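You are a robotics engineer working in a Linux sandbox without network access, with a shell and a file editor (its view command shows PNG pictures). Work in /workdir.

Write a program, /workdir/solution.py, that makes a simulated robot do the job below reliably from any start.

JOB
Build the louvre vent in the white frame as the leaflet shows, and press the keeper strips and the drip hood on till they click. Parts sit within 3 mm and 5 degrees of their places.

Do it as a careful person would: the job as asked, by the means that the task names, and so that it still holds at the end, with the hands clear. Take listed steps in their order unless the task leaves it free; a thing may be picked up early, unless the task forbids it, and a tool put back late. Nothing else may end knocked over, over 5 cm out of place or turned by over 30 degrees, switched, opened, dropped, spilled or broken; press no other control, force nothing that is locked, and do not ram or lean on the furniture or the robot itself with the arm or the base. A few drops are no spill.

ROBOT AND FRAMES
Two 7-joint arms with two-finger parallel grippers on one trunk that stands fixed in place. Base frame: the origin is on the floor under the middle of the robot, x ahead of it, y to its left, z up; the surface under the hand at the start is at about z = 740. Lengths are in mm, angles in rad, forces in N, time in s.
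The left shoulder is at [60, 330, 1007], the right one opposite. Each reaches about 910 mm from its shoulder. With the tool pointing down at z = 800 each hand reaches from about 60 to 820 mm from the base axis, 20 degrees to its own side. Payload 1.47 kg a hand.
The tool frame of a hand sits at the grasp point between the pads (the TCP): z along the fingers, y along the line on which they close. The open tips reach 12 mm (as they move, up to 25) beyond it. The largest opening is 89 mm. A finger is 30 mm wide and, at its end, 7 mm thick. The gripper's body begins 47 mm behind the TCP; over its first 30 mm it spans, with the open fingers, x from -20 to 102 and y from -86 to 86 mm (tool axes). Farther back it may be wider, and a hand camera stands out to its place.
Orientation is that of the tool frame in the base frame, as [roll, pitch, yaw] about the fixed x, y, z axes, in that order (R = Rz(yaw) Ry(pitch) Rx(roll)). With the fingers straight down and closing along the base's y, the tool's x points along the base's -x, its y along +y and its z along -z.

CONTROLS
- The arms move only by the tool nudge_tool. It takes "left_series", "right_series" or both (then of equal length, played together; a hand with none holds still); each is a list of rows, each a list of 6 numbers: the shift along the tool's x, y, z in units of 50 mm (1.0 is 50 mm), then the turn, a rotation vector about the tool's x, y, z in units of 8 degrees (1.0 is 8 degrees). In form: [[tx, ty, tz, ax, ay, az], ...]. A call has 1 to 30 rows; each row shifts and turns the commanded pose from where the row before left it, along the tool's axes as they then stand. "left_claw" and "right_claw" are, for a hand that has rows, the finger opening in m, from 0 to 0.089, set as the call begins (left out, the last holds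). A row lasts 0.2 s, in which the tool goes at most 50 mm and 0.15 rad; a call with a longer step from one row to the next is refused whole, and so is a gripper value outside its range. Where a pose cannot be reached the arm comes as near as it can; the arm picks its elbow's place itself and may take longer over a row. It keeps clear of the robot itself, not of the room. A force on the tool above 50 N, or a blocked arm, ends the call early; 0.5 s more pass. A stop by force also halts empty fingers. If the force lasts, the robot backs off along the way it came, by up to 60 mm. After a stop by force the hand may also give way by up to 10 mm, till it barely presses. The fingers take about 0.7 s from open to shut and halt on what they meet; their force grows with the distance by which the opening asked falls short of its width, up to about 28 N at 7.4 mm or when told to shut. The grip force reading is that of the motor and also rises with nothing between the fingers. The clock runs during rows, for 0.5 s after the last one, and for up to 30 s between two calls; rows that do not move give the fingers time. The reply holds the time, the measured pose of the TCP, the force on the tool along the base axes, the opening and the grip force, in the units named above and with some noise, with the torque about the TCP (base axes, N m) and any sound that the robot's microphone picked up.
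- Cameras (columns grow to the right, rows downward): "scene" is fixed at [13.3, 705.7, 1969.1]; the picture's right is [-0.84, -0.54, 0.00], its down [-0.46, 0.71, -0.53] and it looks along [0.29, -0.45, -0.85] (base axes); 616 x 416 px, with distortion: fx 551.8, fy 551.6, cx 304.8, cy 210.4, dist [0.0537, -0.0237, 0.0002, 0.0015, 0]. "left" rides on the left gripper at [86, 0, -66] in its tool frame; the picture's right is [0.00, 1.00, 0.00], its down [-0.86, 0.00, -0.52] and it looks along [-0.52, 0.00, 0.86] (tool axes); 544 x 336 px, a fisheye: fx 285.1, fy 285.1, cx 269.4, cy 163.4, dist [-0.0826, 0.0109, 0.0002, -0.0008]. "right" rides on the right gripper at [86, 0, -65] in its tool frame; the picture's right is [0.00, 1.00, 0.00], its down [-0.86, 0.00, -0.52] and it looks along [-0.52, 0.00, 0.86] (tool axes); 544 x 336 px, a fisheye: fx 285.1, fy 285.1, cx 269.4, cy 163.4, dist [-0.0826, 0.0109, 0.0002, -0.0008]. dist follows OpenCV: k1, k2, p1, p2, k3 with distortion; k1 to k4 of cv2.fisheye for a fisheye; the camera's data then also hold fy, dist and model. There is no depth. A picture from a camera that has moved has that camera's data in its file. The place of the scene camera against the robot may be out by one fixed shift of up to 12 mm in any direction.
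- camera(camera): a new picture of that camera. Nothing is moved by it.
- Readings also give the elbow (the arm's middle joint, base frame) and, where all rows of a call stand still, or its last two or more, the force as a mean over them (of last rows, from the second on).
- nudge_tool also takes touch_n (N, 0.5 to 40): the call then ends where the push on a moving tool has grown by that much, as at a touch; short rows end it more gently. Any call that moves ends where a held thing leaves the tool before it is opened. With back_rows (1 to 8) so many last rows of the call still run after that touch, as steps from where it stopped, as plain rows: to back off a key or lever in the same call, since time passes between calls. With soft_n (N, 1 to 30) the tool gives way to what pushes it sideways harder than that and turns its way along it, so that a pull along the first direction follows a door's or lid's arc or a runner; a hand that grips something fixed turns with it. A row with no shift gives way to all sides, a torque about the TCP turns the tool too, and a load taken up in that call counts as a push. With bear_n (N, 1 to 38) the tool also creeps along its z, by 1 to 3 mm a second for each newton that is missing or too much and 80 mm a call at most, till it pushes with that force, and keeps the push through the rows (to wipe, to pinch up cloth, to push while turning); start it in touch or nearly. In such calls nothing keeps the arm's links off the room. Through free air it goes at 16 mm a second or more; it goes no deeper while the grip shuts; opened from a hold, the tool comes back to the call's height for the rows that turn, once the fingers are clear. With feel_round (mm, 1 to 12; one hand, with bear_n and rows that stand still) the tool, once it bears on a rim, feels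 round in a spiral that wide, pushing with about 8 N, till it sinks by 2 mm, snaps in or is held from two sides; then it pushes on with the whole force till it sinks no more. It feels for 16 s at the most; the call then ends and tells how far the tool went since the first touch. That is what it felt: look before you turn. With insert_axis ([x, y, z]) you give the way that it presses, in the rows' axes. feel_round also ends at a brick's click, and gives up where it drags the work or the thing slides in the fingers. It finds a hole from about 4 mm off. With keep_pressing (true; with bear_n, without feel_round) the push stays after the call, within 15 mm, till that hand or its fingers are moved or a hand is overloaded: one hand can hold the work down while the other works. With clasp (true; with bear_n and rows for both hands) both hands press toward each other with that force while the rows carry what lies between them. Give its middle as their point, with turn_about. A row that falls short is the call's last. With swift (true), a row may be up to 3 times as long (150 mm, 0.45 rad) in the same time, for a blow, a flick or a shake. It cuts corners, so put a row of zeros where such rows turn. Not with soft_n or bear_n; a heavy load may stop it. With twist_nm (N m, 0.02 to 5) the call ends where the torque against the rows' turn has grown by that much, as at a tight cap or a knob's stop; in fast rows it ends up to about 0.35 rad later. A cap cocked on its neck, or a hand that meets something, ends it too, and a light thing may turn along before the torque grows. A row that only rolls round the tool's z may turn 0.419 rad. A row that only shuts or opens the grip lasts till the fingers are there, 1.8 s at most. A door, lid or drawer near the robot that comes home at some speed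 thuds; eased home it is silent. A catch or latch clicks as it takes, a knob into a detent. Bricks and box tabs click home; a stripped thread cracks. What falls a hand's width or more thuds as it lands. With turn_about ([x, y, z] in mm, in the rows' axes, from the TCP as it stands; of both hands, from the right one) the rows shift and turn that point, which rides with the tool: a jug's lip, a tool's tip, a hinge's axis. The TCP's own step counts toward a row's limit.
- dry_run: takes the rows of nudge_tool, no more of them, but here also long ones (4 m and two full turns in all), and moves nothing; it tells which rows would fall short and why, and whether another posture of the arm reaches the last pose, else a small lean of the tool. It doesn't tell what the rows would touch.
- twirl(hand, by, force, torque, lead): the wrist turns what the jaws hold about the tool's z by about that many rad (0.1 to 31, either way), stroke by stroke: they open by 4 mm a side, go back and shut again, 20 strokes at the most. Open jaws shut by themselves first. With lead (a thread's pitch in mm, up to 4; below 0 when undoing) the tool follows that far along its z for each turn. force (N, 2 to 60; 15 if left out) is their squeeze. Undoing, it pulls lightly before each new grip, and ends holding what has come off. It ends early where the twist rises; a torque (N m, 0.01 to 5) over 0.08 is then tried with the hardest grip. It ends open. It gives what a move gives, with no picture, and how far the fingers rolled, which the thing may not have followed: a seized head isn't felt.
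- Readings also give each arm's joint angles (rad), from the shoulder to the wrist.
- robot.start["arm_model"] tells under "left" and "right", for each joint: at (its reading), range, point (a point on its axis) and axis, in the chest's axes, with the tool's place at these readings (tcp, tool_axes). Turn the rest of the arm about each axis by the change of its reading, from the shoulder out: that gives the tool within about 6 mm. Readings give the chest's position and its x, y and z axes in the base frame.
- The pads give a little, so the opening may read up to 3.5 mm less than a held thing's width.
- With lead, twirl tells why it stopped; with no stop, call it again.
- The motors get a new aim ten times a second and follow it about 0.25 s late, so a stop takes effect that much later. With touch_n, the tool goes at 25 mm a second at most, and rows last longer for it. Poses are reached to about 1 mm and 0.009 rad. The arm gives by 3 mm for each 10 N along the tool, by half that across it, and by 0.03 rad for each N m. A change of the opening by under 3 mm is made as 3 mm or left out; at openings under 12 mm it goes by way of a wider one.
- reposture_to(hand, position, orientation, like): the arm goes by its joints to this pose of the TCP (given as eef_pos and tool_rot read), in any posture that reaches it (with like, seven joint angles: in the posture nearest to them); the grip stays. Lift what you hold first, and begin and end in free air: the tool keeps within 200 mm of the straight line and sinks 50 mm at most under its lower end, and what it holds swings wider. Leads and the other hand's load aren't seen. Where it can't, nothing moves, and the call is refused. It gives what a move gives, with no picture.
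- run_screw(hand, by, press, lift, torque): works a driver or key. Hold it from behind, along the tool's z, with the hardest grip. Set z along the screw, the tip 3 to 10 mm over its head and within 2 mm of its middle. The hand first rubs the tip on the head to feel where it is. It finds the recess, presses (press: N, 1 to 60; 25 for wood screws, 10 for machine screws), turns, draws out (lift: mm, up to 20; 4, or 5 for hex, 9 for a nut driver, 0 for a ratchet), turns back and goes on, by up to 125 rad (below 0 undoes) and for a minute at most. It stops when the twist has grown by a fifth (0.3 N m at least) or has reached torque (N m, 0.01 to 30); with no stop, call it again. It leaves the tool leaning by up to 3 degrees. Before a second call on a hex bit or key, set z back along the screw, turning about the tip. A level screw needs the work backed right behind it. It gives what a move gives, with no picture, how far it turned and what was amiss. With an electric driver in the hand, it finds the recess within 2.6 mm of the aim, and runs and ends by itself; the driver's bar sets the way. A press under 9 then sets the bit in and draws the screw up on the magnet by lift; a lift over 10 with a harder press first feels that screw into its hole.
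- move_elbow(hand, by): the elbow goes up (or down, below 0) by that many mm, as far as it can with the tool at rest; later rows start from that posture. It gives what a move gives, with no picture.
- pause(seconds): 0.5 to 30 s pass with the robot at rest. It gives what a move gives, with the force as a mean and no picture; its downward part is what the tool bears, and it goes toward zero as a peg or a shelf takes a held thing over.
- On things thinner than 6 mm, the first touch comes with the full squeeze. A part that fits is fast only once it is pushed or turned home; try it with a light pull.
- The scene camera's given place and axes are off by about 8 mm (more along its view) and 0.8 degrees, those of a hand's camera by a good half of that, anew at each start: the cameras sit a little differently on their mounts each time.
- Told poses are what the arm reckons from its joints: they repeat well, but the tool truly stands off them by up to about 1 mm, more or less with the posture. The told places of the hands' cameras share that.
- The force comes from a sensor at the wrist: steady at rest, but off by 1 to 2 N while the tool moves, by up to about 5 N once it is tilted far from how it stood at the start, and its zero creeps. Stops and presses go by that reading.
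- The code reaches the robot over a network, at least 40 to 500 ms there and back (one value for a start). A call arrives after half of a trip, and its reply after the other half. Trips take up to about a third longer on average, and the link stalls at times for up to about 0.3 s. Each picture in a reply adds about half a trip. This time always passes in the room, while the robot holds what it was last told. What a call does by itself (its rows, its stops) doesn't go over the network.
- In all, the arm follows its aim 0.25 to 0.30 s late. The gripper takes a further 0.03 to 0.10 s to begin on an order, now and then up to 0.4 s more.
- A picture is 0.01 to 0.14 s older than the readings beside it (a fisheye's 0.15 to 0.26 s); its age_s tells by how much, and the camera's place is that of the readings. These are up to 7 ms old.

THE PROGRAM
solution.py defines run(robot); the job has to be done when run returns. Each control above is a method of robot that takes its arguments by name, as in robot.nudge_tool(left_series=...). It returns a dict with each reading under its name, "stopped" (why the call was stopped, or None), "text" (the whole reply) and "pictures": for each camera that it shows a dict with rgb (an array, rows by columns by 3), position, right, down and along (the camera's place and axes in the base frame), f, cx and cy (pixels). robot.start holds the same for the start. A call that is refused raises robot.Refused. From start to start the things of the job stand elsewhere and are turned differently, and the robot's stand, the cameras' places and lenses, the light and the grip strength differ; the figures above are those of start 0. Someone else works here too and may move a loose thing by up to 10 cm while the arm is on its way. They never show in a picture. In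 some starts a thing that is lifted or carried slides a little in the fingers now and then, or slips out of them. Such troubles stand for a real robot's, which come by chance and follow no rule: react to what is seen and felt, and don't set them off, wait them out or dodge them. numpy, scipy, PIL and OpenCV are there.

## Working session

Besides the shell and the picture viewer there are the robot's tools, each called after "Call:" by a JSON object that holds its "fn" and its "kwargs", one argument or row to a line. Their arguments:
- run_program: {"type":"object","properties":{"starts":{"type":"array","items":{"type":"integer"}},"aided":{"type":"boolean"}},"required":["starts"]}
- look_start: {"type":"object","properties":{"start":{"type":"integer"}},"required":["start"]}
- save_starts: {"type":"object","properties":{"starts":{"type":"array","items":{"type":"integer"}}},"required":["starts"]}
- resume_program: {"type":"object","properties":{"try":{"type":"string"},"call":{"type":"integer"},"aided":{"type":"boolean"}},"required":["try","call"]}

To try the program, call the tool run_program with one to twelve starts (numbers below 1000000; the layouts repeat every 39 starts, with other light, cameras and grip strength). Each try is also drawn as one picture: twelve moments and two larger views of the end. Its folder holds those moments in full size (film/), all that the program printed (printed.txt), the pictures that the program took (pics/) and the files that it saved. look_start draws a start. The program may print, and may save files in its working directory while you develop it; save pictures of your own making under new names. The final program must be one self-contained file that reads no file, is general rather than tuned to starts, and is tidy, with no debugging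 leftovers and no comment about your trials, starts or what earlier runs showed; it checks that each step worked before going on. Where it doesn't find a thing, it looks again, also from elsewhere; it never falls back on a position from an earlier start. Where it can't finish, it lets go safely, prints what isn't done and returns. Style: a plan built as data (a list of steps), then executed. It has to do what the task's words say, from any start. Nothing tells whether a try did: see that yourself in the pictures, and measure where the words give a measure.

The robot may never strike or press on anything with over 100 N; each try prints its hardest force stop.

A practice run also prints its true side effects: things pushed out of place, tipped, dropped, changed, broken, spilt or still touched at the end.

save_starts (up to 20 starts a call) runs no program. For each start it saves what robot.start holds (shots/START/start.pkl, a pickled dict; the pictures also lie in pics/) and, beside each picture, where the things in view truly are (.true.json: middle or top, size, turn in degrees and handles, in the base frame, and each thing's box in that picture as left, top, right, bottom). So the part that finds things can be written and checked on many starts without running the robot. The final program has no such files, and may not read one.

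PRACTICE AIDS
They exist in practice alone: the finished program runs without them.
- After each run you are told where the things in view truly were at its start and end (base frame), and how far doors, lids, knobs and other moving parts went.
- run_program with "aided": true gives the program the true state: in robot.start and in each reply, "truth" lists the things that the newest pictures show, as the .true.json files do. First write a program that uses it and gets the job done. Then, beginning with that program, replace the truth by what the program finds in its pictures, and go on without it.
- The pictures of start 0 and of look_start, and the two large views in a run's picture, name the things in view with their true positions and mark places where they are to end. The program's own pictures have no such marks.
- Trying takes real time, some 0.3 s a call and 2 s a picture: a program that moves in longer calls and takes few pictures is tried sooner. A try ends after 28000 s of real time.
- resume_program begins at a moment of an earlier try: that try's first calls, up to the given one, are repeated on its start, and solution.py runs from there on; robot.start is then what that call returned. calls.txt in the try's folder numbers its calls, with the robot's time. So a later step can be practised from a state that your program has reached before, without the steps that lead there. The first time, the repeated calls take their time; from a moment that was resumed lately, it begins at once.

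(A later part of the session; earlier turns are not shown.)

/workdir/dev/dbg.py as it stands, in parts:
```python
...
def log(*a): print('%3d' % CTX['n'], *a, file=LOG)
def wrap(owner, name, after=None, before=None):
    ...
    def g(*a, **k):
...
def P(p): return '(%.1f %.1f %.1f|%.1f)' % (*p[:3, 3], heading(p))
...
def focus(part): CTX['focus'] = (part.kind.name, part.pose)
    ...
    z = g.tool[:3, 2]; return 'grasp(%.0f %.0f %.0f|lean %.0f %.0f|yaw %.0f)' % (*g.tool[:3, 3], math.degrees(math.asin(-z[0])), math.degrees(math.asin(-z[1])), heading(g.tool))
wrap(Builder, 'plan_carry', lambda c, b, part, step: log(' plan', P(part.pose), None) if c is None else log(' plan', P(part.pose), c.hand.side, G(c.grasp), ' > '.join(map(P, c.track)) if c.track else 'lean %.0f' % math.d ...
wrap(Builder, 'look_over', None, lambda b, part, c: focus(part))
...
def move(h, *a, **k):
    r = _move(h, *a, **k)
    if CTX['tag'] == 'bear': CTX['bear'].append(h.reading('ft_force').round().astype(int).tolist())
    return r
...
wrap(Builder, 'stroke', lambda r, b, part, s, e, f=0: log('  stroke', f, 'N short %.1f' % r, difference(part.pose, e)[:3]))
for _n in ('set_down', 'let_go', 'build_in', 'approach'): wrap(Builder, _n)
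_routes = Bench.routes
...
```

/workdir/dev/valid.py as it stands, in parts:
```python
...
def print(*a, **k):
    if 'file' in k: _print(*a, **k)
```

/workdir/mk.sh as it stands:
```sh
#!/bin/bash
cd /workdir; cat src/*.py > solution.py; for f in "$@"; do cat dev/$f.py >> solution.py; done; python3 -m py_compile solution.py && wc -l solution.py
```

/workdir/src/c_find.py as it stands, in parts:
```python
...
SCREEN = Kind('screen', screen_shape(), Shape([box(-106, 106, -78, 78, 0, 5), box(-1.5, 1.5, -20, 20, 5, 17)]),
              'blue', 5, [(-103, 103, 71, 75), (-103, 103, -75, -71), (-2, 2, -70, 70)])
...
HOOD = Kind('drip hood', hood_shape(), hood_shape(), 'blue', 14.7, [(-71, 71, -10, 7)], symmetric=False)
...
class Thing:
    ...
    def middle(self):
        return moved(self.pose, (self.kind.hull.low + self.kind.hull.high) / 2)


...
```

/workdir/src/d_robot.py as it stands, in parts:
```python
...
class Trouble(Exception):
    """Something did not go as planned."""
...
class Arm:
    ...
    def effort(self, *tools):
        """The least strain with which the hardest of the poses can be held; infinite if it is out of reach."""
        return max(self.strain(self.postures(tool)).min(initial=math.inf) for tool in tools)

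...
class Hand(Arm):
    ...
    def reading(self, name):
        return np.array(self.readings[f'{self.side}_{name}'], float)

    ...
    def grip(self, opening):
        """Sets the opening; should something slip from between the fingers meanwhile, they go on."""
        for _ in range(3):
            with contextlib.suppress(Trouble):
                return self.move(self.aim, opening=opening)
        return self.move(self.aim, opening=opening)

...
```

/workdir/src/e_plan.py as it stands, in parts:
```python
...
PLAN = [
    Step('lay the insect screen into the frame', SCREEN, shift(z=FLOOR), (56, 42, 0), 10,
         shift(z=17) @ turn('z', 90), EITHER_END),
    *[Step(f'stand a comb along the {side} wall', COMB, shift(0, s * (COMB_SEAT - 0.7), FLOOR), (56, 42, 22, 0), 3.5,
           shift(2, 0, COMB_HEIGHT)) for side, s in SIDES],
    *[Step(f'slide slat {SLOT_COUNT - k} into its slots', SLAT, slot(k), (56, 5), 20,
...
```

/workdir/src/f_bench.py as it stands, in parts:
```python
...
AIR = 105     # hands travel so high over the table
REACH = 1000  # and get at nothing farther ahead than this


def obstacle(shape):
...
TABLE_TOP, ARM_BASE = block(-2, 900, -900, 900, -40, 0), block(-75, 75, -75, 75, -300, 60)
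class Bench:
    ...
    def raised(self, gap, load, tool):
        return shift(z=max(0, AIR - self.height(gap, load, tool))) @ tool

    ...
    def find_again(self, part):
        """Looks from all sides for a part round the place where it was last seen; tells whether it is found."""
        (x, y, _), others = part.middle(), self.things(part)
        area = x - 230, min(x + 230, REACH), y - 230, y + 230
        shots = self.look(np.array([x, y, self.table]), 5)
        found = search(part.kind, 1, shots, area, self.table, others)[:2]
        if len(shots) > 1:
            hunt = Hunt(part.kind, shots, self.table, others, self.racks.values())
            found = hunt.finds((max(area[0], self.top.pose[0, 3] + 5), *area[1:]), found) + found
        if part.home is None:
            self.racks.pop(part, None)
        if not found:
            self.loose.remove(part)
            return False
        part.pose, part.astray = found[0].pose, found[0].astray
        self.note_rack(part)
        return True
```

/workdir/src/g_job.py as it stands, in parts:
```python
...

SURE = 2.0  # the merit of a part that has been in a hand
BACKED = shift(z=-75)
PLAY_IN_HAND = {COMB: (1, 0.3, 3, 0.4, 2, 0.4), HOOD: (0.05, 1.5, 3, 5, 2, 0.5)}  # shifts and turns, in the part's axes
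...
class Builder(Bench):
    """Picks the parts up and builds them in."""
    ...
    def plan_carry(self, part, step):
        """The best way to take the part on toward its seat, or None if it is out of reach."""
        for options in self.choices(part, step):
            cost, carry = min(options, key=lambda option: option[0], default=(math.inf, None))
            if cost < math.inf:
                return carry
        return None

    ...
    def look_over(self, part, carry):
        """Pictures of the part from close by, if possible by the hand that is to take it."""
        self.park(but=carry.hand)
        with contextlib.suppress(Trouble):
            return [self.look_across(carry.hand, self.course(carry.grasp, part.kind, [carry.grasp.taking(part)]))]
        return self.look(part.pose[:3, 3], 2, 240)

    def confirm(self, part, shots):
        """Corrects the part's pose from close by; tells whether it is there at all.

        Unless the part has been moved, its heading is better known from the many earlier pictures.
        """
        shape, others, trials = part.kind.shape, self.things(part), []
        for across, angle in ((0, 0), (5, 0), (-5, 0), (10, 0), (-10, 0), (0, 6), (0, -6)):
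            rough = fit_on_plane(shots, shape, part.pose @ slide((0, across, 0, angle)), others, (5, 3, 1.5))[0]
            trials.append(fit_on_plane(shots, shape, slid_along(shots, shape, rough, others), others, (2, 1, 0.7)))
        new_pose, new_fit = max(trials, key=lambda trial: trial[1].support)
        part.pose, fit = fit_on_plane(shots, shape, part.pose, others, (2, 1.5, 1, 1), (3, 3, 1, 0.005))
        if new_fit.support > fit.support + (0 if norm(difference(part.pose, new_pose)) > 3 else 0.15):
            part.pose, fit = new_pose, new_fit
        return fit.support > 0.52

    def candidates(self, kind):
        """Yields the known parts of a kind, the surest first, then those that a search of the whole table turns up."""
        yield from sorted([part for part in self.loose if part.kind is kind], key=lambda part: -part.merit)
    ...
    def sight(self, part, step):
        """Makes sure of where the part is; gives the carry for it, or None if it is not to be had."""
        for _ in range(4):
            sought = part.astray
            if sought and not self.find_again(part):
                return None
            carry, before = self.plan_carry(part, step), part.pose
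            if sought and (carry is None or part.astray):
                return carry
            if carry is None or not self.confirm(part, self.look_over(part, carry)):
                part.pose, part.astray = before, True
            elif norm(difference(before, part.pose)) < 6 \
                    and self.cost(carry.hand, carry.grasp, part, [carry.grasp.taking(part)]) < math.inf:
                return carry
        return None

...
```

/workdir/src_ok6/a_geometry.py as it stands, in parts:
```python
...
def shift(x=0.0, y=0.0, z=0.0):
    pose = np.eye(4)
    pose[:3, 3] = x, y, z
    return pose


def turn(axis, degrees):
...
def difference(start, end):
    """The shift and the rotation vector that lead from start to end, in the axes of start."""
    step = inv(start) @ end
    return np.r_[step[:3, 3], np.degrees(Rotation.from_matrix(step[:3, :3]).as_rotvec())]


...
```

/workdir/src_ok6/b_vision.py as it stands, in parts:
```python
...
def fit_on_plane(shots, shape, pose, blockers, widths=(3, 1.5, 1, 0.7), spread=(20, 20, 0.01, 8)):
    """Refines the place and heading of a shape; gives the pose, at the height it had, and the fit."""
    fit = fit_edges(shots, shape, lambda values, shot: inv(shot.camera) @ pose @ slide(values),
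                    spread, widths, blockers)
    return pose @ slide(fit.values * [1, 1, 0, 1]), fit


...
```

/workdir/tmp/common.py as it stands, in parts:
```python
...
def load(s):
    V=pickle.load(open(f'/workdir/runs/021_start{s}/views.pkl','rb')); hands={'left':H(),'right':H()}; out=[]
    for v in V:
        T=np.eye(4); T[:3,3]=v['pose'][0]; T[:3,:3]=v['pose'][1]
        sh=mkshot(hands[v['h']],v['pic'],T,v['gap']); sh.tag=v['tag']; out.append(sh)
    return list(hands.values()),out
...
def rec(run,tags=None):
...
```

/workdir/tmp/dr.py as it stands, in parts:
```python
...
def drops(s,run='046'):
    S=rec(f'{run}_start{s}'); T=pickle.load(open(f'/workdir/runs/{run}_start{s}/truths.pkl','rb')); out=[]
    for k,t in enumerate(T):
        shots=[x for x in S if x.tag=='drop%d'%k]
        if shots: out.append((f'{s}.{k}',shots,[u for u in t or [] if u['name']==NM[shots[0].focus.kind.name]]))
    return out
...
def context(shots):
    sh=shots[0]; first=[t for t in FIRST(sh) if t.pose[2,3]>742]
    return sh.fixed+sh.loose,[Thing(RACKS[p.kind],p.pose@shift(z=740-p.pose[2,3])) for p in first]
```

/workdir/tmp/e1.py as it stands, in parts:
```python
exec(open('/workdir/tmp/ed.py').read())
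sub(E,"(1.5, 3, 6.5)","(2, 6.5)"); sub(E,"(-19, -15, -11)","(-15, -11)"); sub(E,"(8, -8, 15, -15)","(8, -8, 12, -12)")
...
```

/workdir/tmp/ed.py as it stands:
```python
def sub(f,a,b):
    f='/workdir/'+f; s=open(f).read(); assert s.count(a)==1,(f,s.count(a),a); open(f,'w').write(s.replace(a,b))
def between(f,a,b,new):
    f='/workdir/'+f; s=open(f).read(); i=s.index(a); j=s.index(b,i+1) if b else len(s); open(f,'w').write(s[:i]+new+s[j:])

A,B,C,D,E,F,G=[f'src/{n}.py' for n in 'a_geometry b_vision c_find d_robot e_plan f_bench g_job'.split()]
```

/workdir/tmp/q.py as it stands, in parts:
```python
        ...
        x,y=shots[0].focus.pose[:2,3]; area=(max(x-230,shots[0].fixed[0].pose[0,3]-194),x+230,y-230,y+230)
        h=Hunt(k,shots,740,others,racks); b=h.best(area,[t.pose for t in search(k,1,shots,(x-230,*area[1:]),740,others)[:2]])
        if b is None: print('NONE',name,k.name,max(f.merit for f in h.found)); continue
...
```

```bash
cd /workdir; export OMP_NUM_THREADS=1 OPENBLAS_NUM_THREADS=1; cat > /tmp/e.py <<'E'
exec(open('/workdir/tmp/ed.py').read()); C2='src/c_find2.py'
sub(G,"""        part.pose, fit = fit_on_plane(shots, shape, part.pose, others, (2, 1.5, 1, 1), (3, 3, 1, 0.005))
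        if new_fit.support > fit.support + (0 if norm(difference(part.pose, new_pose)) > 3 else 0.15):
            part.pose, fit = new_pose, new_fit
        return fit.support > 0.52
""","""        pose, fit = fit_on_plane(shots, shape, part.pose, others, (2, 1.5, 1, 1), (3, 3, 1, 0.005))
        if new_fit.support > fit.support + (0 if norm(difference(pose, new_pose)) > 3 else 0.15):
            pose, fit = new_pose, new_fit
        if fit.support > 0.52:
            part.pose = pose
        return fit.support > 0.52
""")
sub(G,"""            if carry is None or not self.confirm(part, self.look_over(part, carry)):
                part.pose, part.astray = before, True
""","""            trusted = sought and part.merit >= SURE
            if carry is None or not (self.confirm(part, self.look_over(part, carry)) or trusted):
                part.astray = True
""")
sub(F,"part.pose, part.astray = found[0].pose, found[0].astray","part.pose, part.merit, part.astray = found[0].pose, min(found[0].merit, SURE), found[0].astray")
sub(G,"SURE = 2.0  # the merit of a part that has been in a hand\n","")
sub(F,"REACH = 1000  # and get at nothing farther ahead than this\n","REACH = 1000  # and get at nothing farther ahead than this\nSURE = 2.0    # the merit of a part that has been in a hand, or clearly seen from all sides\n")
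E
python3 /tmp/e.py; sed -i 's/b=h.best(area,\[t.pose for t in search(k,1,shots,(x-230,\*area\[1:\]),740,others)\[:2\]\])/b=(h.finds(area,search(k,1,shots,(x-230,*area[1:]),740,others)[:2]) or [None])[0]/' tmp/q.py
cat > tmp/p2.py <<'E'
os_env=__import__('os').environ; os_env['PARTS']='[a-g]_'
exec(open('tmp/dr.py').read())
class R: start=pickle.load(open('/workdir/shots/0/start.pkl','rb'))
def G(g):
    z=g.tool[:3,2]; return '(%d %d %d|%d,%d)'%tuple(round(v) for v in (*g.tool[:3,3],math.degrees(math.asin(-z[0])),math.degrees(math.atan2(z[1],-z[2]))))
for s in map(int,sys.argv[1:]):
    first=[x for x in rec(f'046_start{s}',['look_over'])][0].loose; FIRST=lambda sh:first
    for name,shots,tr in drops(s):
        f=f'tmp/fall_{name}.pkl'; k=shots[0].focus.kind
        pose,good=pickle.load(open(f,'rb'))
        if not good: continue
        others,racks=context(shots); b=Builder(R); b.fixed=list(shots[0].fixed); b.frame=b.fixed[0]; b.top=Thing(TABLE_TOP,b.frame.pose@shift(-199))
        part=Thing(k,pose,astray=pose[2,2]<0.9999); b.loose=[*shots[0].loose,part]; b.racks=dict(enumerate(racks))
        st=[p for p in PLAN if p.kind is k][0]; t=time.time(); c=b.plan_carry(part,st)
        o='NONE' if c is None else c.hand.side+G(c.grasp)+(' relay' if c.track and not c.onward else '')
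        if c and c.onward:
            M=c.track[0]; o+=' > '+G(c.onward.grasp)+' z: %s %s'%((M@c.grasp.tool)[:3,2],(M@c.onward.grasp.tool)[:3,2])+' strain %.1f %.1f'%(c.hand.effort(M@c.grasp.tool),c.onward.hand.effort(M@c.onward.grasp.tool))
        print(name,k.name[:6],part.middle().round(),'tilt %.0f pitch %.0f'%(math.degrees(math.acos(np.clip(pose[2,2],-1,1))),math.degrees(math.asin(pose[2,0]))),'%.1fs'%(time.time()-t),o,flush=True)
E
(python3 tmp/p2.py 3 4 9 > tmp/o1.txt 2>&1 & python3 tmp/p2.py 21 22 26 > tmp/o2.txt 2>&1; wait); cat tmp/o1.txt tmp/o2.txt
```

```text
3.0 slat [489. 104. 772.] tilt 89 pitch -20 5.6s right(-55 -18 19|0,90) > (0 0 43|0,0) z: [-0.72  0.68 -0.16] [-0.56 -0.7  -0.43] strain 0.4 0.3
3.1 keeper [725. 284. 746.] tilt 180 pitch -0 5.8s left(0 0 -16|0,-180) > (50 0 28|0,0) z: [ 0.13 -0.99  0.05] [-0.13  0.99 -0.05] strain 1.0 0.8
3.2 comb [ 661. -234.  763.] tilt 0 pitch 0 0.6s right(0 0 54|0,0)
3.3 screen [ 472. -380.  748.] tilt 0 pitch -0 0.1s right(0 0 30|0,0)
3.4 keeper [585. 148. 770.] tilt 14 pitch 13 1.3s left(25 0 28|0,0)
3.5 slat [456. 255. 759.] tilt 90 pitch 0 4.5s left(-55 23 19|0,-90) > (0 0 43|0,0) z: [-0.71 -0.69 -0.16] [-0.57  0.69 -0.44] strain 0.4 0.2
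3.6 comb [ 481. -176.  767.] tilt 0 pitch -0 1.2s left(0 0 54|0,0)
3.7 drip h [ 481. -148.  752.] tilt 86 pitch 0 3.3s NONE
3.8 slat [431. 188. 759.] tilt 90 pitch -0 4.9s right(55 18 19|0,-90) > (0 0 43|0,0) z: [-0.7   0.68 -0.22] [-0.52 -0.7  -0.48] strain 0.5 0.3
4.0 slat [417. 302. 771.] tilt 21 pitch -0 1.8s NONE
4.1 comb [344. 108. 746.] tilt 90 pitch -0 4.5s left(55 -22 23|0,90) > (0 0 54|0,0) z: [-0.71 -0.67 -0.22] [-0.53  0.71 -0.47] strain 0.5 0.3
4.2 screen [ 452. -291.  748.] tilt 0 pitch -0 0.1s right(0 0 30|0,0)
4.3 keeper [744. 307. 746.] tilt 0 pitch 0 0.8s left(0 0 28|0,0)
9.0 slat [482. 181. 777.] tilt 2 pitch -2 0.9s left(0 0 48|0,0)
9.1 comb [758.  91. 746.] tilt 90 pitch 0 1.2s NONE
9.2 screen [ 493. -314.  780.] tilt 14 pitch -11 0.1s right(0 0 30|0,0)
9.3 keeper [647. 305. 746.] tilt 180 pitch 0 5.8s left(55 0 -16|0,-180) > (0 0 28|0,0) z: [-0.15 -0.99  0.06] [ 0.15  0.99 -0.06] strain 1.0 1.0
9.4 slat [506. 125. 781.] tilt 84 pitch 2 5.4s right(30 -23 19|0,90) > (-23 0 46|-15,0) z: [-0.4   0.66 -0.64] [-0.53 -0.73 -0.43] strain 0.2 0.3
9.5 drip h [ 392. -278.  744.] tilt 140 pitch -0 6.2s right(35 -7 -21|0,-180) > (-45 0 10|0,0) z: [-0.16  0.97 -0.18] [ 0.16 -0.97  0.18] strain 0.7 1.1
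9.6 slat [445. 207. 760.] tilt 87 pitch -2 4.0s right(78 -23 19|0,90) > (0 0 43|0,0) z: [-0.43  0.67 -0.6 ] [-0.69 -0.68 -0.26] strain 0.2 0.3
21.0 slat [411. 264. 758.] tilt 85 pitch -0 4.8s left(55 -23 19|0,90) > (0 0 43|0,0) z: [-0.71 -0.69  0.16] [-0.7   0.69 -0.15] strain 0.4 0.3
21.1 keeper [571. 268. 769.] tilt 162 pitch -11 6.7s left(0 0 -16|0,-180) > (50 0 28|0,0) z: [ 0.14 -0.99 -0.02] [-0.14  0.99  0.02] strain 1.1 0.8
21.2 comb [432. -91. 761.] tilt 85 pitch 0 2.0s NONE
21.3 screen [ 479. -378.  748.] tilt 0 pitch 0 0.1s right(0 0 30|0,0)
21.4 keeper [574. 187. 749.] tilt 84 pitch 0 6.9s left(-55 18 6|0,-90) > (0 0 28|0,0) z: [-0.7  -0.68  0.22] [-0.71  0.7  -0.09] strain 0.4 0.3
21.5 slat [433. 141. 781.] tilt 88 pitch -13 4.9s left(55 23 19|0,-90) > (0 0 43|0,0) z: [-0.69 -0.69 -0.22] [-0.72  0.69  0.09] strain 0.3 0.4
21.6 comb [444. -10. 776.] tilt 95 pitch -9 5.3s left(55 -19 23|0,90) > (0 0 54|0,0) z: [-0.73 -0.67  0.17] [-0.69  0.71 -0.14] strain 0.4 0.3
21.7 drip h [ 319. -298.  752.] tilt 90 pitch -0 6.7s left(-35 17 7|0,-90) > (45 0 10|0,0) z: [ 0.03 -0.7  -0.72] [ 0.49  0.64 -0.6 ] strain 0.3 0.4
21.8 slat [373. 299. 760.] tilt 85 pitch -0 4.4s left(-80 -22 19|-30,90) > (0 0 43|0,0) z: [-0.48 -0.75 -0.46] [-0.73  0.63 -0.27] strain 0.3 0.3
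22.0 slat [587. 332. 758.] tilt 89 pitch 2 4.0s left(-55 23 19|0,-90) > (0 0 43|0,0) z: [-0.71 -0.69 -0.16] [-0.57  0.69 -0.44] strain 0.3 0.2
22.1 keeper [710. 330. 746.] tilt 0 pitch -0 1.3s left(0 0 28|0,0)
22.2 comb [511. -61. 762.] tilt 89 pitch 0 1.7s NONE
22.3 screen [ 549. -144.  764.] tilt 12 pitch -0 0.1s right(0 0 30|0,0)
22.5 slat [550. 406. 763.] tilt 3 pitch -1 0.6s left(0 0 43|0,0)
22.6 comb [543. -10. 761.] tilt 56 pitch 0 1.5s NONE
22.7 drip h [ 520. -159.  747.] tilt 0 pitch -0 5.2s right(0 0 26|0,0) relay
22.8 slat [460. 333. 766.] tilt 59 pitch -11 4.0s left(-78 -23 19|0,90) > (0 0 43|0,0) z: [-0.3  -0.67 -0.68] [-0.62  0.68 -0.39] strain 0.2 0.2
26.0 slat [372. 110. 770.] tilt 89 pitch -7 4.8s right(-55 -23 19|0,90) > (0 0 43|0,0) z: [-0.69  0.69  0.22] [-0.72 -0.69 -0.09] strain 0.4 0.3
26.1 keeper [476.  49. 783.] tilt 170 pitch -10 6.8s left(0 0 -16|0,-180) > (50 0 28|0,0) z: [ 0.14 -0.99 -0.02] [-0.14  0.99  0.02] strain 1.1 0.8
26.2 comb [ 669. -220.  746.] tilt 90 pitch -0 3.9s right(-57 22 23|-15,-90) > (0 0 54|0,0) z: [ 0.16  0.71 -0.69] [-0.1  -0.68 -0.72] strain 0.4 0.3
26.3 screen [ 462. -400.  748.] tilt 0 pitch -0 0.1s right(0 0 30|0,0)
26.4 keeper [680.  61. 746.] tilt 180 pitch -0 6.0s right(57 0 -19|15,-180) > (0 0 28|0,0) z: [ 0.01  1.   -0.  ] [-0.26 -0.96  0.07] strain 1.2 0.7
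26.6 comb [ 405. -270.  762.] tilt 90 pitch -0 4.8s right(55 19 23|0,-90) > (0 0 54|0,0) z: [-0.73  0.67  0.17] [-0.69 -0.71 -0.14] strain 0.4 0.3
26.7 drip h [ 402. -397.  747.] tilt 0 pitch 0 5.6s right(0 0 26|0,0) relay
```

```bash
cd /workdir; export OMP_NUM_THREADS=1 OPENBLAS_NUM_THREADS=1; cat > /tmp/e.py <<'E'
exec(open('/workdir/tmp/ed.py').read()); DB='dev/dbg.py'
sub(DB,"for _n in ('set_down', 'let_go', 'build_in', 'approach'): wrap(Builder, _n)","""for _n in ('set_down', 'let_go', 'build_in', 'approach', 'close_on'): wrap(Builder, _n)
def T(part): return '%s %s tilt %.0f pitch %.0f' % (part.kind.name, part.middle().round(1), math.degrees(math.acos(np.clip(part.pose[2, 2], -1, 1))), math.degrees(math.asin(part.pose[2, 0])))
def truths(b, part):
    nm = {'screen': 'insect screen', 'comb': 'black slat comb', 'slat': 'louvre slat', 'keeper strip': 'white keeper strip', 'drip hood': 'drip hood'}[part.kind.name]
    u = sorted([u for u in b.hands[0].readings.get('truth') or [] if u['name'] == nm], key=lambda u: norm(part.middle() - u['centre']))
    return ' true %s tilt %s' % (u[0]['centre'], u[0].get('tilt')) if u else ''
wrap(Bench, 'find_again', lambda r, b, part: log(' find_again', r, T(part), 'astray', part.astray, 'merit %.2f' % part.merit, truths(b, part)), lambda b, part: focus(part))
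wrap(Hunt, 'finds', lambda r, h, *a: log('  hunt %.0fs' % CTX['dt'], [round(t.merit) for t in r[:6]]))
wrap(Builder, 'sight_load', lambda r, b, g, t, take: log(' sight_load', difference(g.pose @ g.load.pose, r), 'sup', np.array([f.support for f in CTX['fits'][-10:]]), truths(b, Thing(g.load.kind, r)), T(Thing(g.load.kind, r))), lambda b, g, t, take: focus(Thing(g.load.kind, g.pose @ g.load.pose)))
wrap(Builder, 'hand_over', lambda r, b, m, t, take: log(' handed over gap', t.gap, 'load', difference(inv(take.tool), t.load.pose)))
wrap(Builder, 'release', None, lambda b, h, g: CTX['tag'] == 'release' and all(x.load for x in b.hands) and log('   both hold: F', *[x.reading('ft_force') for x in b.hands], 'M', *[x.reading('torque') for x in b.hands], 'gaps', *[x.gap for x in b.hands]))""")
sub(DB,"' > '.join(map(P, c.track)) if c.track","'HANDOVER ' + G(c.onward.grasp) if c.onward else ' > '.join(map(P, c.track)) if c.track")
E
python3 /tmp/e.py; cat > dev/falls.py <<'E'

# ---- deliberate drops within the whole job
_attempt, _pick = Builder.attempt, Builder.pick_up
FALL = {}
def attempt(b, step):
    if 'rng' not in FALL:
        r = FALL['rng'] = np.random.default_rng(int(b.frame.pose[0, 3] * 1000))
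        FALL['todo'] = {int(r.choice([1, 2])), int(r.integers(3, 6)), int(r.integers(6, 10)), int(r.choice([10, 11]))} | ({12} if r.random() < 0.4 else set()) | ({0} if r.random() < 0.3 else set())
    FALL['i'] = [k for k, s in enumerate(PLAN) if s is step][0]
    return _attempt(b, step)
def pick_up(b, part, hand, grasp):
    _pick(b, part, hand, grasp)
    if FALL['i'] not in FALL['todo']: return
    FALL['todo'].remove(FALL['i']); r = FALL['rng']
    f = r.choice([0, r.uniform(0, 0.15)]); roll = r.choice([20, -20, 40, -40]) * (1 if part.kind is not SCREEN else 0.3)
    here = hand.aim @ hand.load.pose
    goal = shift(*(b.frame.pose - here)[:2, 3] * f) @ shift(60 * (part.kind is HOOD)) @ here @ turn('z', 40 * f * r.normal()) @ turn('x', roll) @ inv(hand.load.pose)
    hand.move(shift(z=-r.uniform(15, 40)) @ b.raised(hand.gap, hand.load, goal))
    hand.grip(60); log('DROP', part.kind.name, P(hand.pose @ hand.load.pose), 'f %.2f roll %d' % (f, roll))
    raise Trouble('dropped')
Builder.attempt, Builder.pick_up = attempt, pick_up
E
./mk.sh dbg falls
```

```text
1908 solution.py
```

Call:
{"fn": "run_program", "kwargs": {
  "starts": [3,4,9,21,22,26],
  "aided": true
}}

```text
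start 3: the program ran to its end; ended at 1597 s after 746 calls; force stops 0; side effects: none; picture: runs/048_start3/film.png
truly, at the start (base frame, mm): insect screen middle [468.0, -431.0, 748.0], turned -168.0 degrees; black slat comb middle [481.0, -176.0, 767.0], turned -90.0 degrees; black slat comb middle [689.0, -276.0, 763.0], turned -100.0 degrees; louvre slat middle [381.0, 255.0, 764.0], turned -90.0 degrees; louvre slat middle [411.0, 255.0, 764.0], turned -90.0 degrees; louvre slat middle [441.0, 255.0, 764.0], turned -90.0 degrees; louvre slat middle [471.0, 255.0, 764.0], turned -90.0 degrees; louvre slat middle [501.0, 255.0, 764.0], turned -90.0 degrees; louvre slat middle [531.0, 255.0, 764.0], turned -90.0 degrees; louvre slat middle [561.0, 255.0, 764.0], turned -90.0 degrees; white keeper strip middle [634.0, 250.0, 746.0], turned 3.0 degrees; white keeper strip middle [768.0, 356.0, 746.0], turned 155.0 degrees; drip hood middle [801.0, -333.0, 747.0], turned 2.0 degrees; label middle [529.0, 515.0, 815.0], turned -90.0 degrees
truly, at the end (base frame, mm): insect screen middle [517.0, -15.0, 761.0], turned 90.0 degrees; black slat comb middle [517.0, -104.0, 776.0], turned -90.0 degrees; black slat comb middle [515.0, 73.0, 776.0], turned -90.0 degrees; louvre slat middle [438.0, -16.0, 779.0], turned 90.0 degrees; louvre slat middle [519.0, -15.0, 779.0], turned -90.0 degrees; louvre slat middle [600.0, -16.0, 779.0], turned 90.0 degrees; louvre slat middle [573.0, -15.0, 779.0], turned 90.0 degrees; louvre slat middle [546.0, -14.0, 779.0], turned -90.0 degrees; louvre slat middle [492.0, -16.0, 779.0], turned -90.0 degrees; louvre slat middle [465.0, -15.0, 779.0], turned 90.0 degrees; white keeper strip middle [515.0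, 73.0, 803.0], turned 90.0 degrees; white keeper strip middle [517.0, -104.0, 803.0], turned 90.0 degrees; drip hood middle [632.0, -15.0, 796.0], turned -90.0 degrees; label middle [529.0, 515.0, 815.0], turned -90.0 degrees; mailer right front ear middle [386.0, 720.0, 741.0], turned to -0.0 degrees (shut 90.0, open 0.0); mailer right inner wall middle [471.0, 647.0, 741.0], turned to 0.0 degrees (shut 90.0, open 0.0)
truly, parts that move: mailer right front ear turns from 90 (shut) to 0 (open) degrees: -0 at the start, -0 to -0 on the way, -0 at the end; mailer right inner wall turns from 90 (shut) to 0 (open) degrees: 0 at the start, 0 to 0 on the way, 0 at the end
The louvre vent is built.

start 4: the program ran to its end; ended at 4322 s after 2757 calls; force stops 3, the hardest at 50 N; side effects: none; picture: runs/048_start4/film.png
truly, at the start (base frame, mm): insect screen middle [453.0, -289.0, 748.0], turned -91.0 degrees; black slat comb middle [481.0, -126.0, 767.0], turned -90.0 degrees; black slat comb middle [344.0, 114.0, 763.0], turned -179.0 degrees; louvre slat middle [381.0, 305.0, 764.0], turned -90.0 degrees; louvre slat middle [411.0, 305.0, 764.0], turned -90.0 degrees; louvre slat middle [441.0, 305.0, 764.0], turned -90.0 degrees; louvre slat middle [471.0, 305.0, 764.0], turned -90.0 degrees; louvre slat middle [501.0, 305.0, 764.0], turned -90.0 degrees; louvre slat middle [531.0, 305.0, 764.0], turned -90.0 degrees; louvre slat middle [561.0, 305.0, 764.0], turned -90.0 degrees; white keeper strip middle [615.0, 315.0, 746.0], turned 4.0 degrees; white keeper strip middle [821.0, 305.0, 746.0], turned -144.0 degrees; drip hood middle [645.0, -194.0, 747.0], turned -91.0 degrees; label middle [529.0, 565.0, 815.0], turned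 -90.0 degrees; label feeder middle [567.0, 565.0, 777.0], turned -90.0 degrees; leaflet middle [843.0, -69.0, 873.0], turned -91.0 degrees
truly, at the end (base frame, mm): insect screen middle [516.0, 35.0, 761.0], turned -90.0 degrees; black slat comb middle [517.0, -54.0, 776.0], turned -90.0 degrees; black slat comb middle [517.0, 123.0, 776.0], turned -90.0 degrees; louvre slat middle [493.0, 34.0, 779.0], turned 90.0 degrees; louvre slat middle [466.0, 36.0, 779.0], turned -90.0 degrees; louvre slat middle [574.0, 35.0, 779.0], turned -90.0 degrees; louvre slat middle [601.0, 34.0, 779.0], turned -90.0 degrees; louvre slat middle [547.0, 35.0, 779.0], turned -90.0 degrees; louvre slat middle [520.0, 35.0, 779.0], turned -90.0 degrees; louvre slat middle [596.0, 324.0, 749.0], turned -87.0 degrees; white keeper strip middle [615.0, 315.0, 746.0], turned 3.0 degrees; white keeper strip middle [821.0, 305.0, 746.0], turned -144.0 degrees; drip hood middle [645.0, -194.0, 747.0], turned -91.0 degrees
truly, parts that move: mailer right inner wall turns from 90 (shut) to 0 (open) degrees: 0 at the start, 0 to 0 on the way, 0 at the end; mailer right front ear turns from 90 (shut) to 0 (open) degrees: -0 at the start, -0 to -0 on the way, -0 at the end; mailer front wall turns from 90 (shut) to 0 (open) degrees: 0 at the start, 0 to 0 on the way, 0 at the end; mailer right wall top turns from 90 (shut) to 0 (open) degrees: 0 at the start, 0 to 0 on the way, 0 at the end
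solution.py:1186: UserWarning: Gimbal lock detected. Setting third angle to zero since it is not possible to uniquely determine all angles.
  hand.swing(posture)
Stopped: the left hand finds no free way. Not done: start the last slat in its slots by the near wall and let it slide home; press a keeper strip onto the left comb; press a keeper strip onto the right comb; press the drip hood onto the far wall

start 9: the program ran to its end; ended at 1348 s after 731 calls; force stops 0; side effects: none; picture: runs/048_start9/film.png
truly, at the start (base frame, mm): insect screen middle [487.0, -405.0, 748.0], turned -148.0 degrees; black slat comb middle [706.0, 92.0, 763.0], turned -177.0 degrees; black slat comb middle [481.0, -228.0, 767.0], turned -90.0 degrees; louvre slat middle [381.0, 255.0, 764.0], turned -90.0 degrees; louvre slat middle [411.0, 255.0, 764.0], turned -90.0 degrees; louvre slat middle [441.0, 255.0, 764.0], turned -90.0 degrees; louvre slat middle [471.0, 255.0, 764.0], turned -90.0 degrees; louvre slat middle [501.0, 255.0, 764.0], turned -90.0 degrees; louvre slat middle [531.0, 255.0, 764.0], turned -90.0 degrees; louvre slat middle [561.0, 255.0, 764.0], turned -90.0 degrees; white keeper strip middle [610.0, 272.0, 746.0], turned -6.0 degrees; white keeper strip middle [666.0, 329.0, 746.0], turned -179.0 degrees; drip hood middle [804.0, -321.0, 747.0], turned -141.0 degrees; label middle [529.0, 515.0, 815.0], turned -90.0 degrees
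truly, at the end (base frame, mm): insect screen middle [516.0, -15.0, 761.0], turned 90.0 degrees; black slat comb middle [517.0, 74.0, 777.0], turned -90.0 degrees; black slat comb middle [517.0, -103.0, 777.0], turned -90.0 degrees; louvre slat middle [574.0, -15.0, 779.0], turned 90.0 degrees; louvre slat middle [547.0, -15.0, 779.0], turned -90.0 degrees; louvre slat middle [449.0, 240.0, 771.0], turned -90.0 degrees; louvre slat middle [470.0, 255.0, 764.0], turned -90.0 degrees; louvre slat middle [601.0, -15.0, 779.0], turned 90.0 degrees; louvre slat middle [520.0, -15.0, 779.0], turned -90.0 degrees; louvre slat middle [588.0, 256.0, 750.0], turned -90.0 degrees; white keeper strip middle [613.0, 272.0, 747.0], turned 0.0 degrees; white keeper strip middle [666.0, 329.0, 746.0], turned -179.0 degrees; drip hood middle [804.0, -321.0, 747.0], turned -141.0 degrees; label middle [529.0, 515.0, 815.0], turned -90.0 degrees; mailer right front ear middle [387.0, 720.0, 741.0], turned to -0.0 degrees (shut 90.0, open 0.0); mailer right inner wall middle [471.0, 647.0, 741.0], turned to 0.0 degrees (shut 90.0, open 0.0)
truly, parts that move: mailer right front ear turns from 90 (shut) to 0 (open) degrees: -0 at the start, -0 to -0 on the way, -0 at the end; mailer right inner wall turns from 90 (shut) to 0 (open) degrees: 0 at the start, 0 to 0 on the way, 0 at the end; mailer right wall top turns from 90 (shut) to 0 (open) degrees: 0 at the start, 0 to 0 on the way, 0 at the end
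Stopped: the part is not in the fingers. Not done: slide slat 5 into its slots; slide slat 6 into its slots; start the last slat in its slots by the near wall and let it slide home; press a keeper strip onto the left comb; press a keeper strip onto the right comb; press the drip hood onto the far wall

start 21: the program ran to its end; ended at 1299 s after 723 calls; force stops 0; side effects: none; picture: runs/048_start21/film.png
truly, at the start (base frame, mm): insect screen middle [479.0, -376.0, 748.0], turned -92.0 degrees; black slat comb middle [431.0, -126.0, 767.0], turned -90.0 degrees; black slat comb middle [431.0, -178.0, 767.0], turned -90.0 degrees; louvre slat middle [331.0, 305.0, 764.0], turned -90.0 degrees; louvre slat middle [361.0, 305.0, 764.0], turned -90.0 degrees; louvre slat middle [391.0, 305.0, 764.0], turned -90.0 degrees; louvre slat middle [421.0, 305.0, 764.0], turned -90.0 degrees; louvre slat middle [451.0, 305.0, 764.0], turned -90.0 degrees; louvre slat middle [481.0, 305.0, 764.0], turned -90.0 degrees; louvre slat middle [511.0, 305.0, 764.0], turned -90.0 degrees; white keeper strip middle [558.0, 332.0, 746.0], turned -179.0 degrees; white keeper strip middle [712.0, 367.0, 746.0], turned -114.0 degrees; drip hood middle [658.0, -301.0, 747.0], turned -70.0 degrees; label middle [479.0, 565.0, 815.0], turned -90.0 degrees; leaflet middle [811.0, 53.0, 873.0], turned -102.0 degrees
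truly, at the end (base frame, mm): insect screen middle [466.0, 34.0, 761.0], turned -90.0 degrees; black slat comb middle [466.0, -54.0, 776.0], turned -90.0 degrees; black slat comb middle [466.0, 123.0, 776.0], turned -90.0 degrees; louvre slat middle [496.0, 34.0, 779.0], turned -90.0 degrees; louvre slat middle [388.0, 34.0, 779.0], turned -90.0 degrees; louvre slat middle [523.0, 35.0, 779.0], turned 90.0 degrees; louvre slat middle [415.0, 35.0, 779.0], turned 90.0 degrees; louvre slat middle [550.0, 34.0, 779.0], turned -90.0 degrees; louvre slat middle [469.0, 36.0, 779.0], turned 90.0 degrees; louvre slat middle [442.0, 36.0, 779.0], turned 90.0 degrees; white keeper strip middle [466.0, 123.0, 803.0], turned 90.0 degrees; white keeper strip middle [466.0, -54.0, 803.0], turned 90.0 degrees; drip hood middle [582.0, 35.0, 796.0], turned -90.0 degrees; label middle [479.0, 565.0, 815.0], turned -90.0 degrees; label feeder middle [517.0, 565.0, 777.0], turned -90.0 degrees; mailer right inner wall middle [421.0, 697.0, 741.0], turned to 0.0 degrees (shut 90.0, open 0.0)
truly, parts that move: mailer right inner wall turns from 90 (shut) to 0 (open) degrees: 0 at the start, 0 to 0 on the way, 0 at the end
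The louvre vent is built.

start 22: the program ran to its end; ended at 1237 s after 714 calls; force stops 0; side effects: none; picture: runs/048_start22/film.png
truly, at the start (base frame, mm): insect screen middle [531.0, -286.0, 748.0], turned -119.0 degrees; black slat comb middle [531.0, -26.0, 767.0], turned -90.0 degrees; black slat comb middle [531.0, -78.0, 767.0], turned -90.0 degrees; louvre slat middle [431.0, 405.0, 764.0], turned -90.0 degrees; louvre slat middle [461.0, 405.0, 764.0], turned -90.0 degrees; louvre slat middle [491.0, 405.0, 764.0], turned -90.0 degrees; louvre slat middle [521.0, 405.0, 764.0], turned -90.0 degrees; louvre slat middle [551.0, 405.0, 764.0], turned -90.0 degrees; louvre slat middle [581.0, 405.0, 764.0], turned -90.0 degrees; louvre slat middle [611.0, 405.0, 764.0], turned -90.0 degrees; white keeper strip middle [386.0, 514.0, 746.0], turned -2.0 degrees; white keeper strip middle [722.0, 334.0, 746.0], turned -166.0 degrees; drip hood middle [756.0, 42.0, 747.0], turned 79.0 degrees
truly, at the end (base frame, mm): insect screen middle [567.0, 135.0, 761.0], turned -90.0 degrees; black slat comb middle [567.0, 46.0, 776.0], turned -90.0 degrees; black slat comb middle [567.0, 223.0, 776.0], turned -90.0 degrees; louvre slat middle [543.0, 134.0, 779.0], turned 90.0 degrees; louvre slat middle [489.0, 134.0, 779.0], turned -90.0 degrees; louvre slat middle [570.0, 135.0, 779.0], turned -90.0 degrees; louvre slat middle [624.0, 135.0, 779.0], turned 90.0 degrees; louvre slat middle [651.0, 135.0, 779.0], turned 90.0 degrees; louvre slat middle [597.0, 135.0, 779.0], turned 90.0 degrees; louvre slat middle [516.0, 135.0, 779.0], turned 90.0 degrees; white keeper strip middle [567.0, 46.0, 803.0], turned -90.0 degrees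; white keeper strip middle [567.0, 223.0, 803.0], turned -90.0 degrees; drip hood middle [682.0, 135.0, 796.0], turned -90.0 degrees; label middle [579.0, 665.0, 815.0], turned -90.0 degrees
truly, parts that move: mailer right inner wall turns from 90 (shut) to 0 (open) degrees: 0 at the start, 0 to 0 on the way, 0 at the end
The louvre vent is built.

start 26: the program ran to its end; ended at 1750 s after 915 calls; force stops 0; side effects: none; picture: runs/048_start26/film.png
truly, at the start (base frame, mm): insect screen middle [450.0, -464.0, 748.0], turned 118.0 degrees; black slat comb middle [641.0, -220.0, 763.0], turned 0.0 degrees; black slat comb middle [431.0, -278.0, 767.0], turned -90.0 degrees; louvre slat middle [331.0, 205.0, 764.0], turned -90.0 degrees; louvre slat middle [361.0, 205.0, 764.0], turned -90.0 degrees; louvre slat middle [391.0, 205.0, 764.0], turned -90.0 degrees; louvre slat middle [421.0, 205.0, 764.0], turned -90.0 degrees; louvre slat middle [451.0, 205.0, 764.0], turned -90.0 degrees; louvre slat middle [481.0, 205.0, 764.0], turned -90.0 degrees; louvre slat middle [511.0, 205.0, 764.0], turned -90.0 degrees; white keeper strip middle [562.0, 199.0, 746.0], turned -8.0 degrees; white keeper strip middle [650.0, 93.0, 746.0], turned 175.0 degrees; drip hood middle [724.0, -384.0, 747.0], turned -14.0 degrees
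truly, at the end (base frame, mm): insect screen middle [467.0, -65.0, 761.0], turned -90.0 degrees; black slat comb middle [467.0, 23.0, 776.0], turned -90.0 degrees; black slat comb middle [466.0, -154.0, 776.0], turned -90.0 degrees; louvre slat middle [442.0, -64.0, 779.0], turned 90.0 degrees; louvre slat middle [415.0, -65.0, 779.0], turned -90.0 degrees; louvre slat middle [523.0, -66.0, 779.0], turned 90.0 degrees; louvre slat middle [496.0, -66.0, 779.0], turned -90.0 degrees; louvre slat middle [550.0, -66.0, 779.0], turned 90.0 degrees; louvre slat middle [469.0, -66.0, 779.0], turned -90.0 degrees; louvre slat middle [388.0, -66.0, 779.0], turned 90.0 degrees; white keeper strip middle [466.0, -154.0, 803.0], turned -90.0 degrees; white keeper strip middle [467.0, 23.0, 803.0], turned -90.0 degrees; drip hood middle [582.0, -65.0, 796.0], turned -90.0 degrees; label middle [479.0, 465.0, 815.0], turned -90.0 degrees; mailer right front ear middle [337.0, 670.0, 741.0], turned to -0.0 degrees (shut 90.0, open 0.0); mailer right inner wall middle [421.0, 597.0, 741.0], turned to 0.0 degrees (shut 90.0, open 0.0)
truly, parts that move: mailer right front ear turns from 90 (shut) to 0 (open) degrees: -0 at the start, -0 to -0 on the way, -0 at the end; mailer right inner wall turns from 90 (shut) to 0 (open) degrees: 0 at the start, 0 to 0 on the way, 0 at the end
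The louvre vent is built.
```

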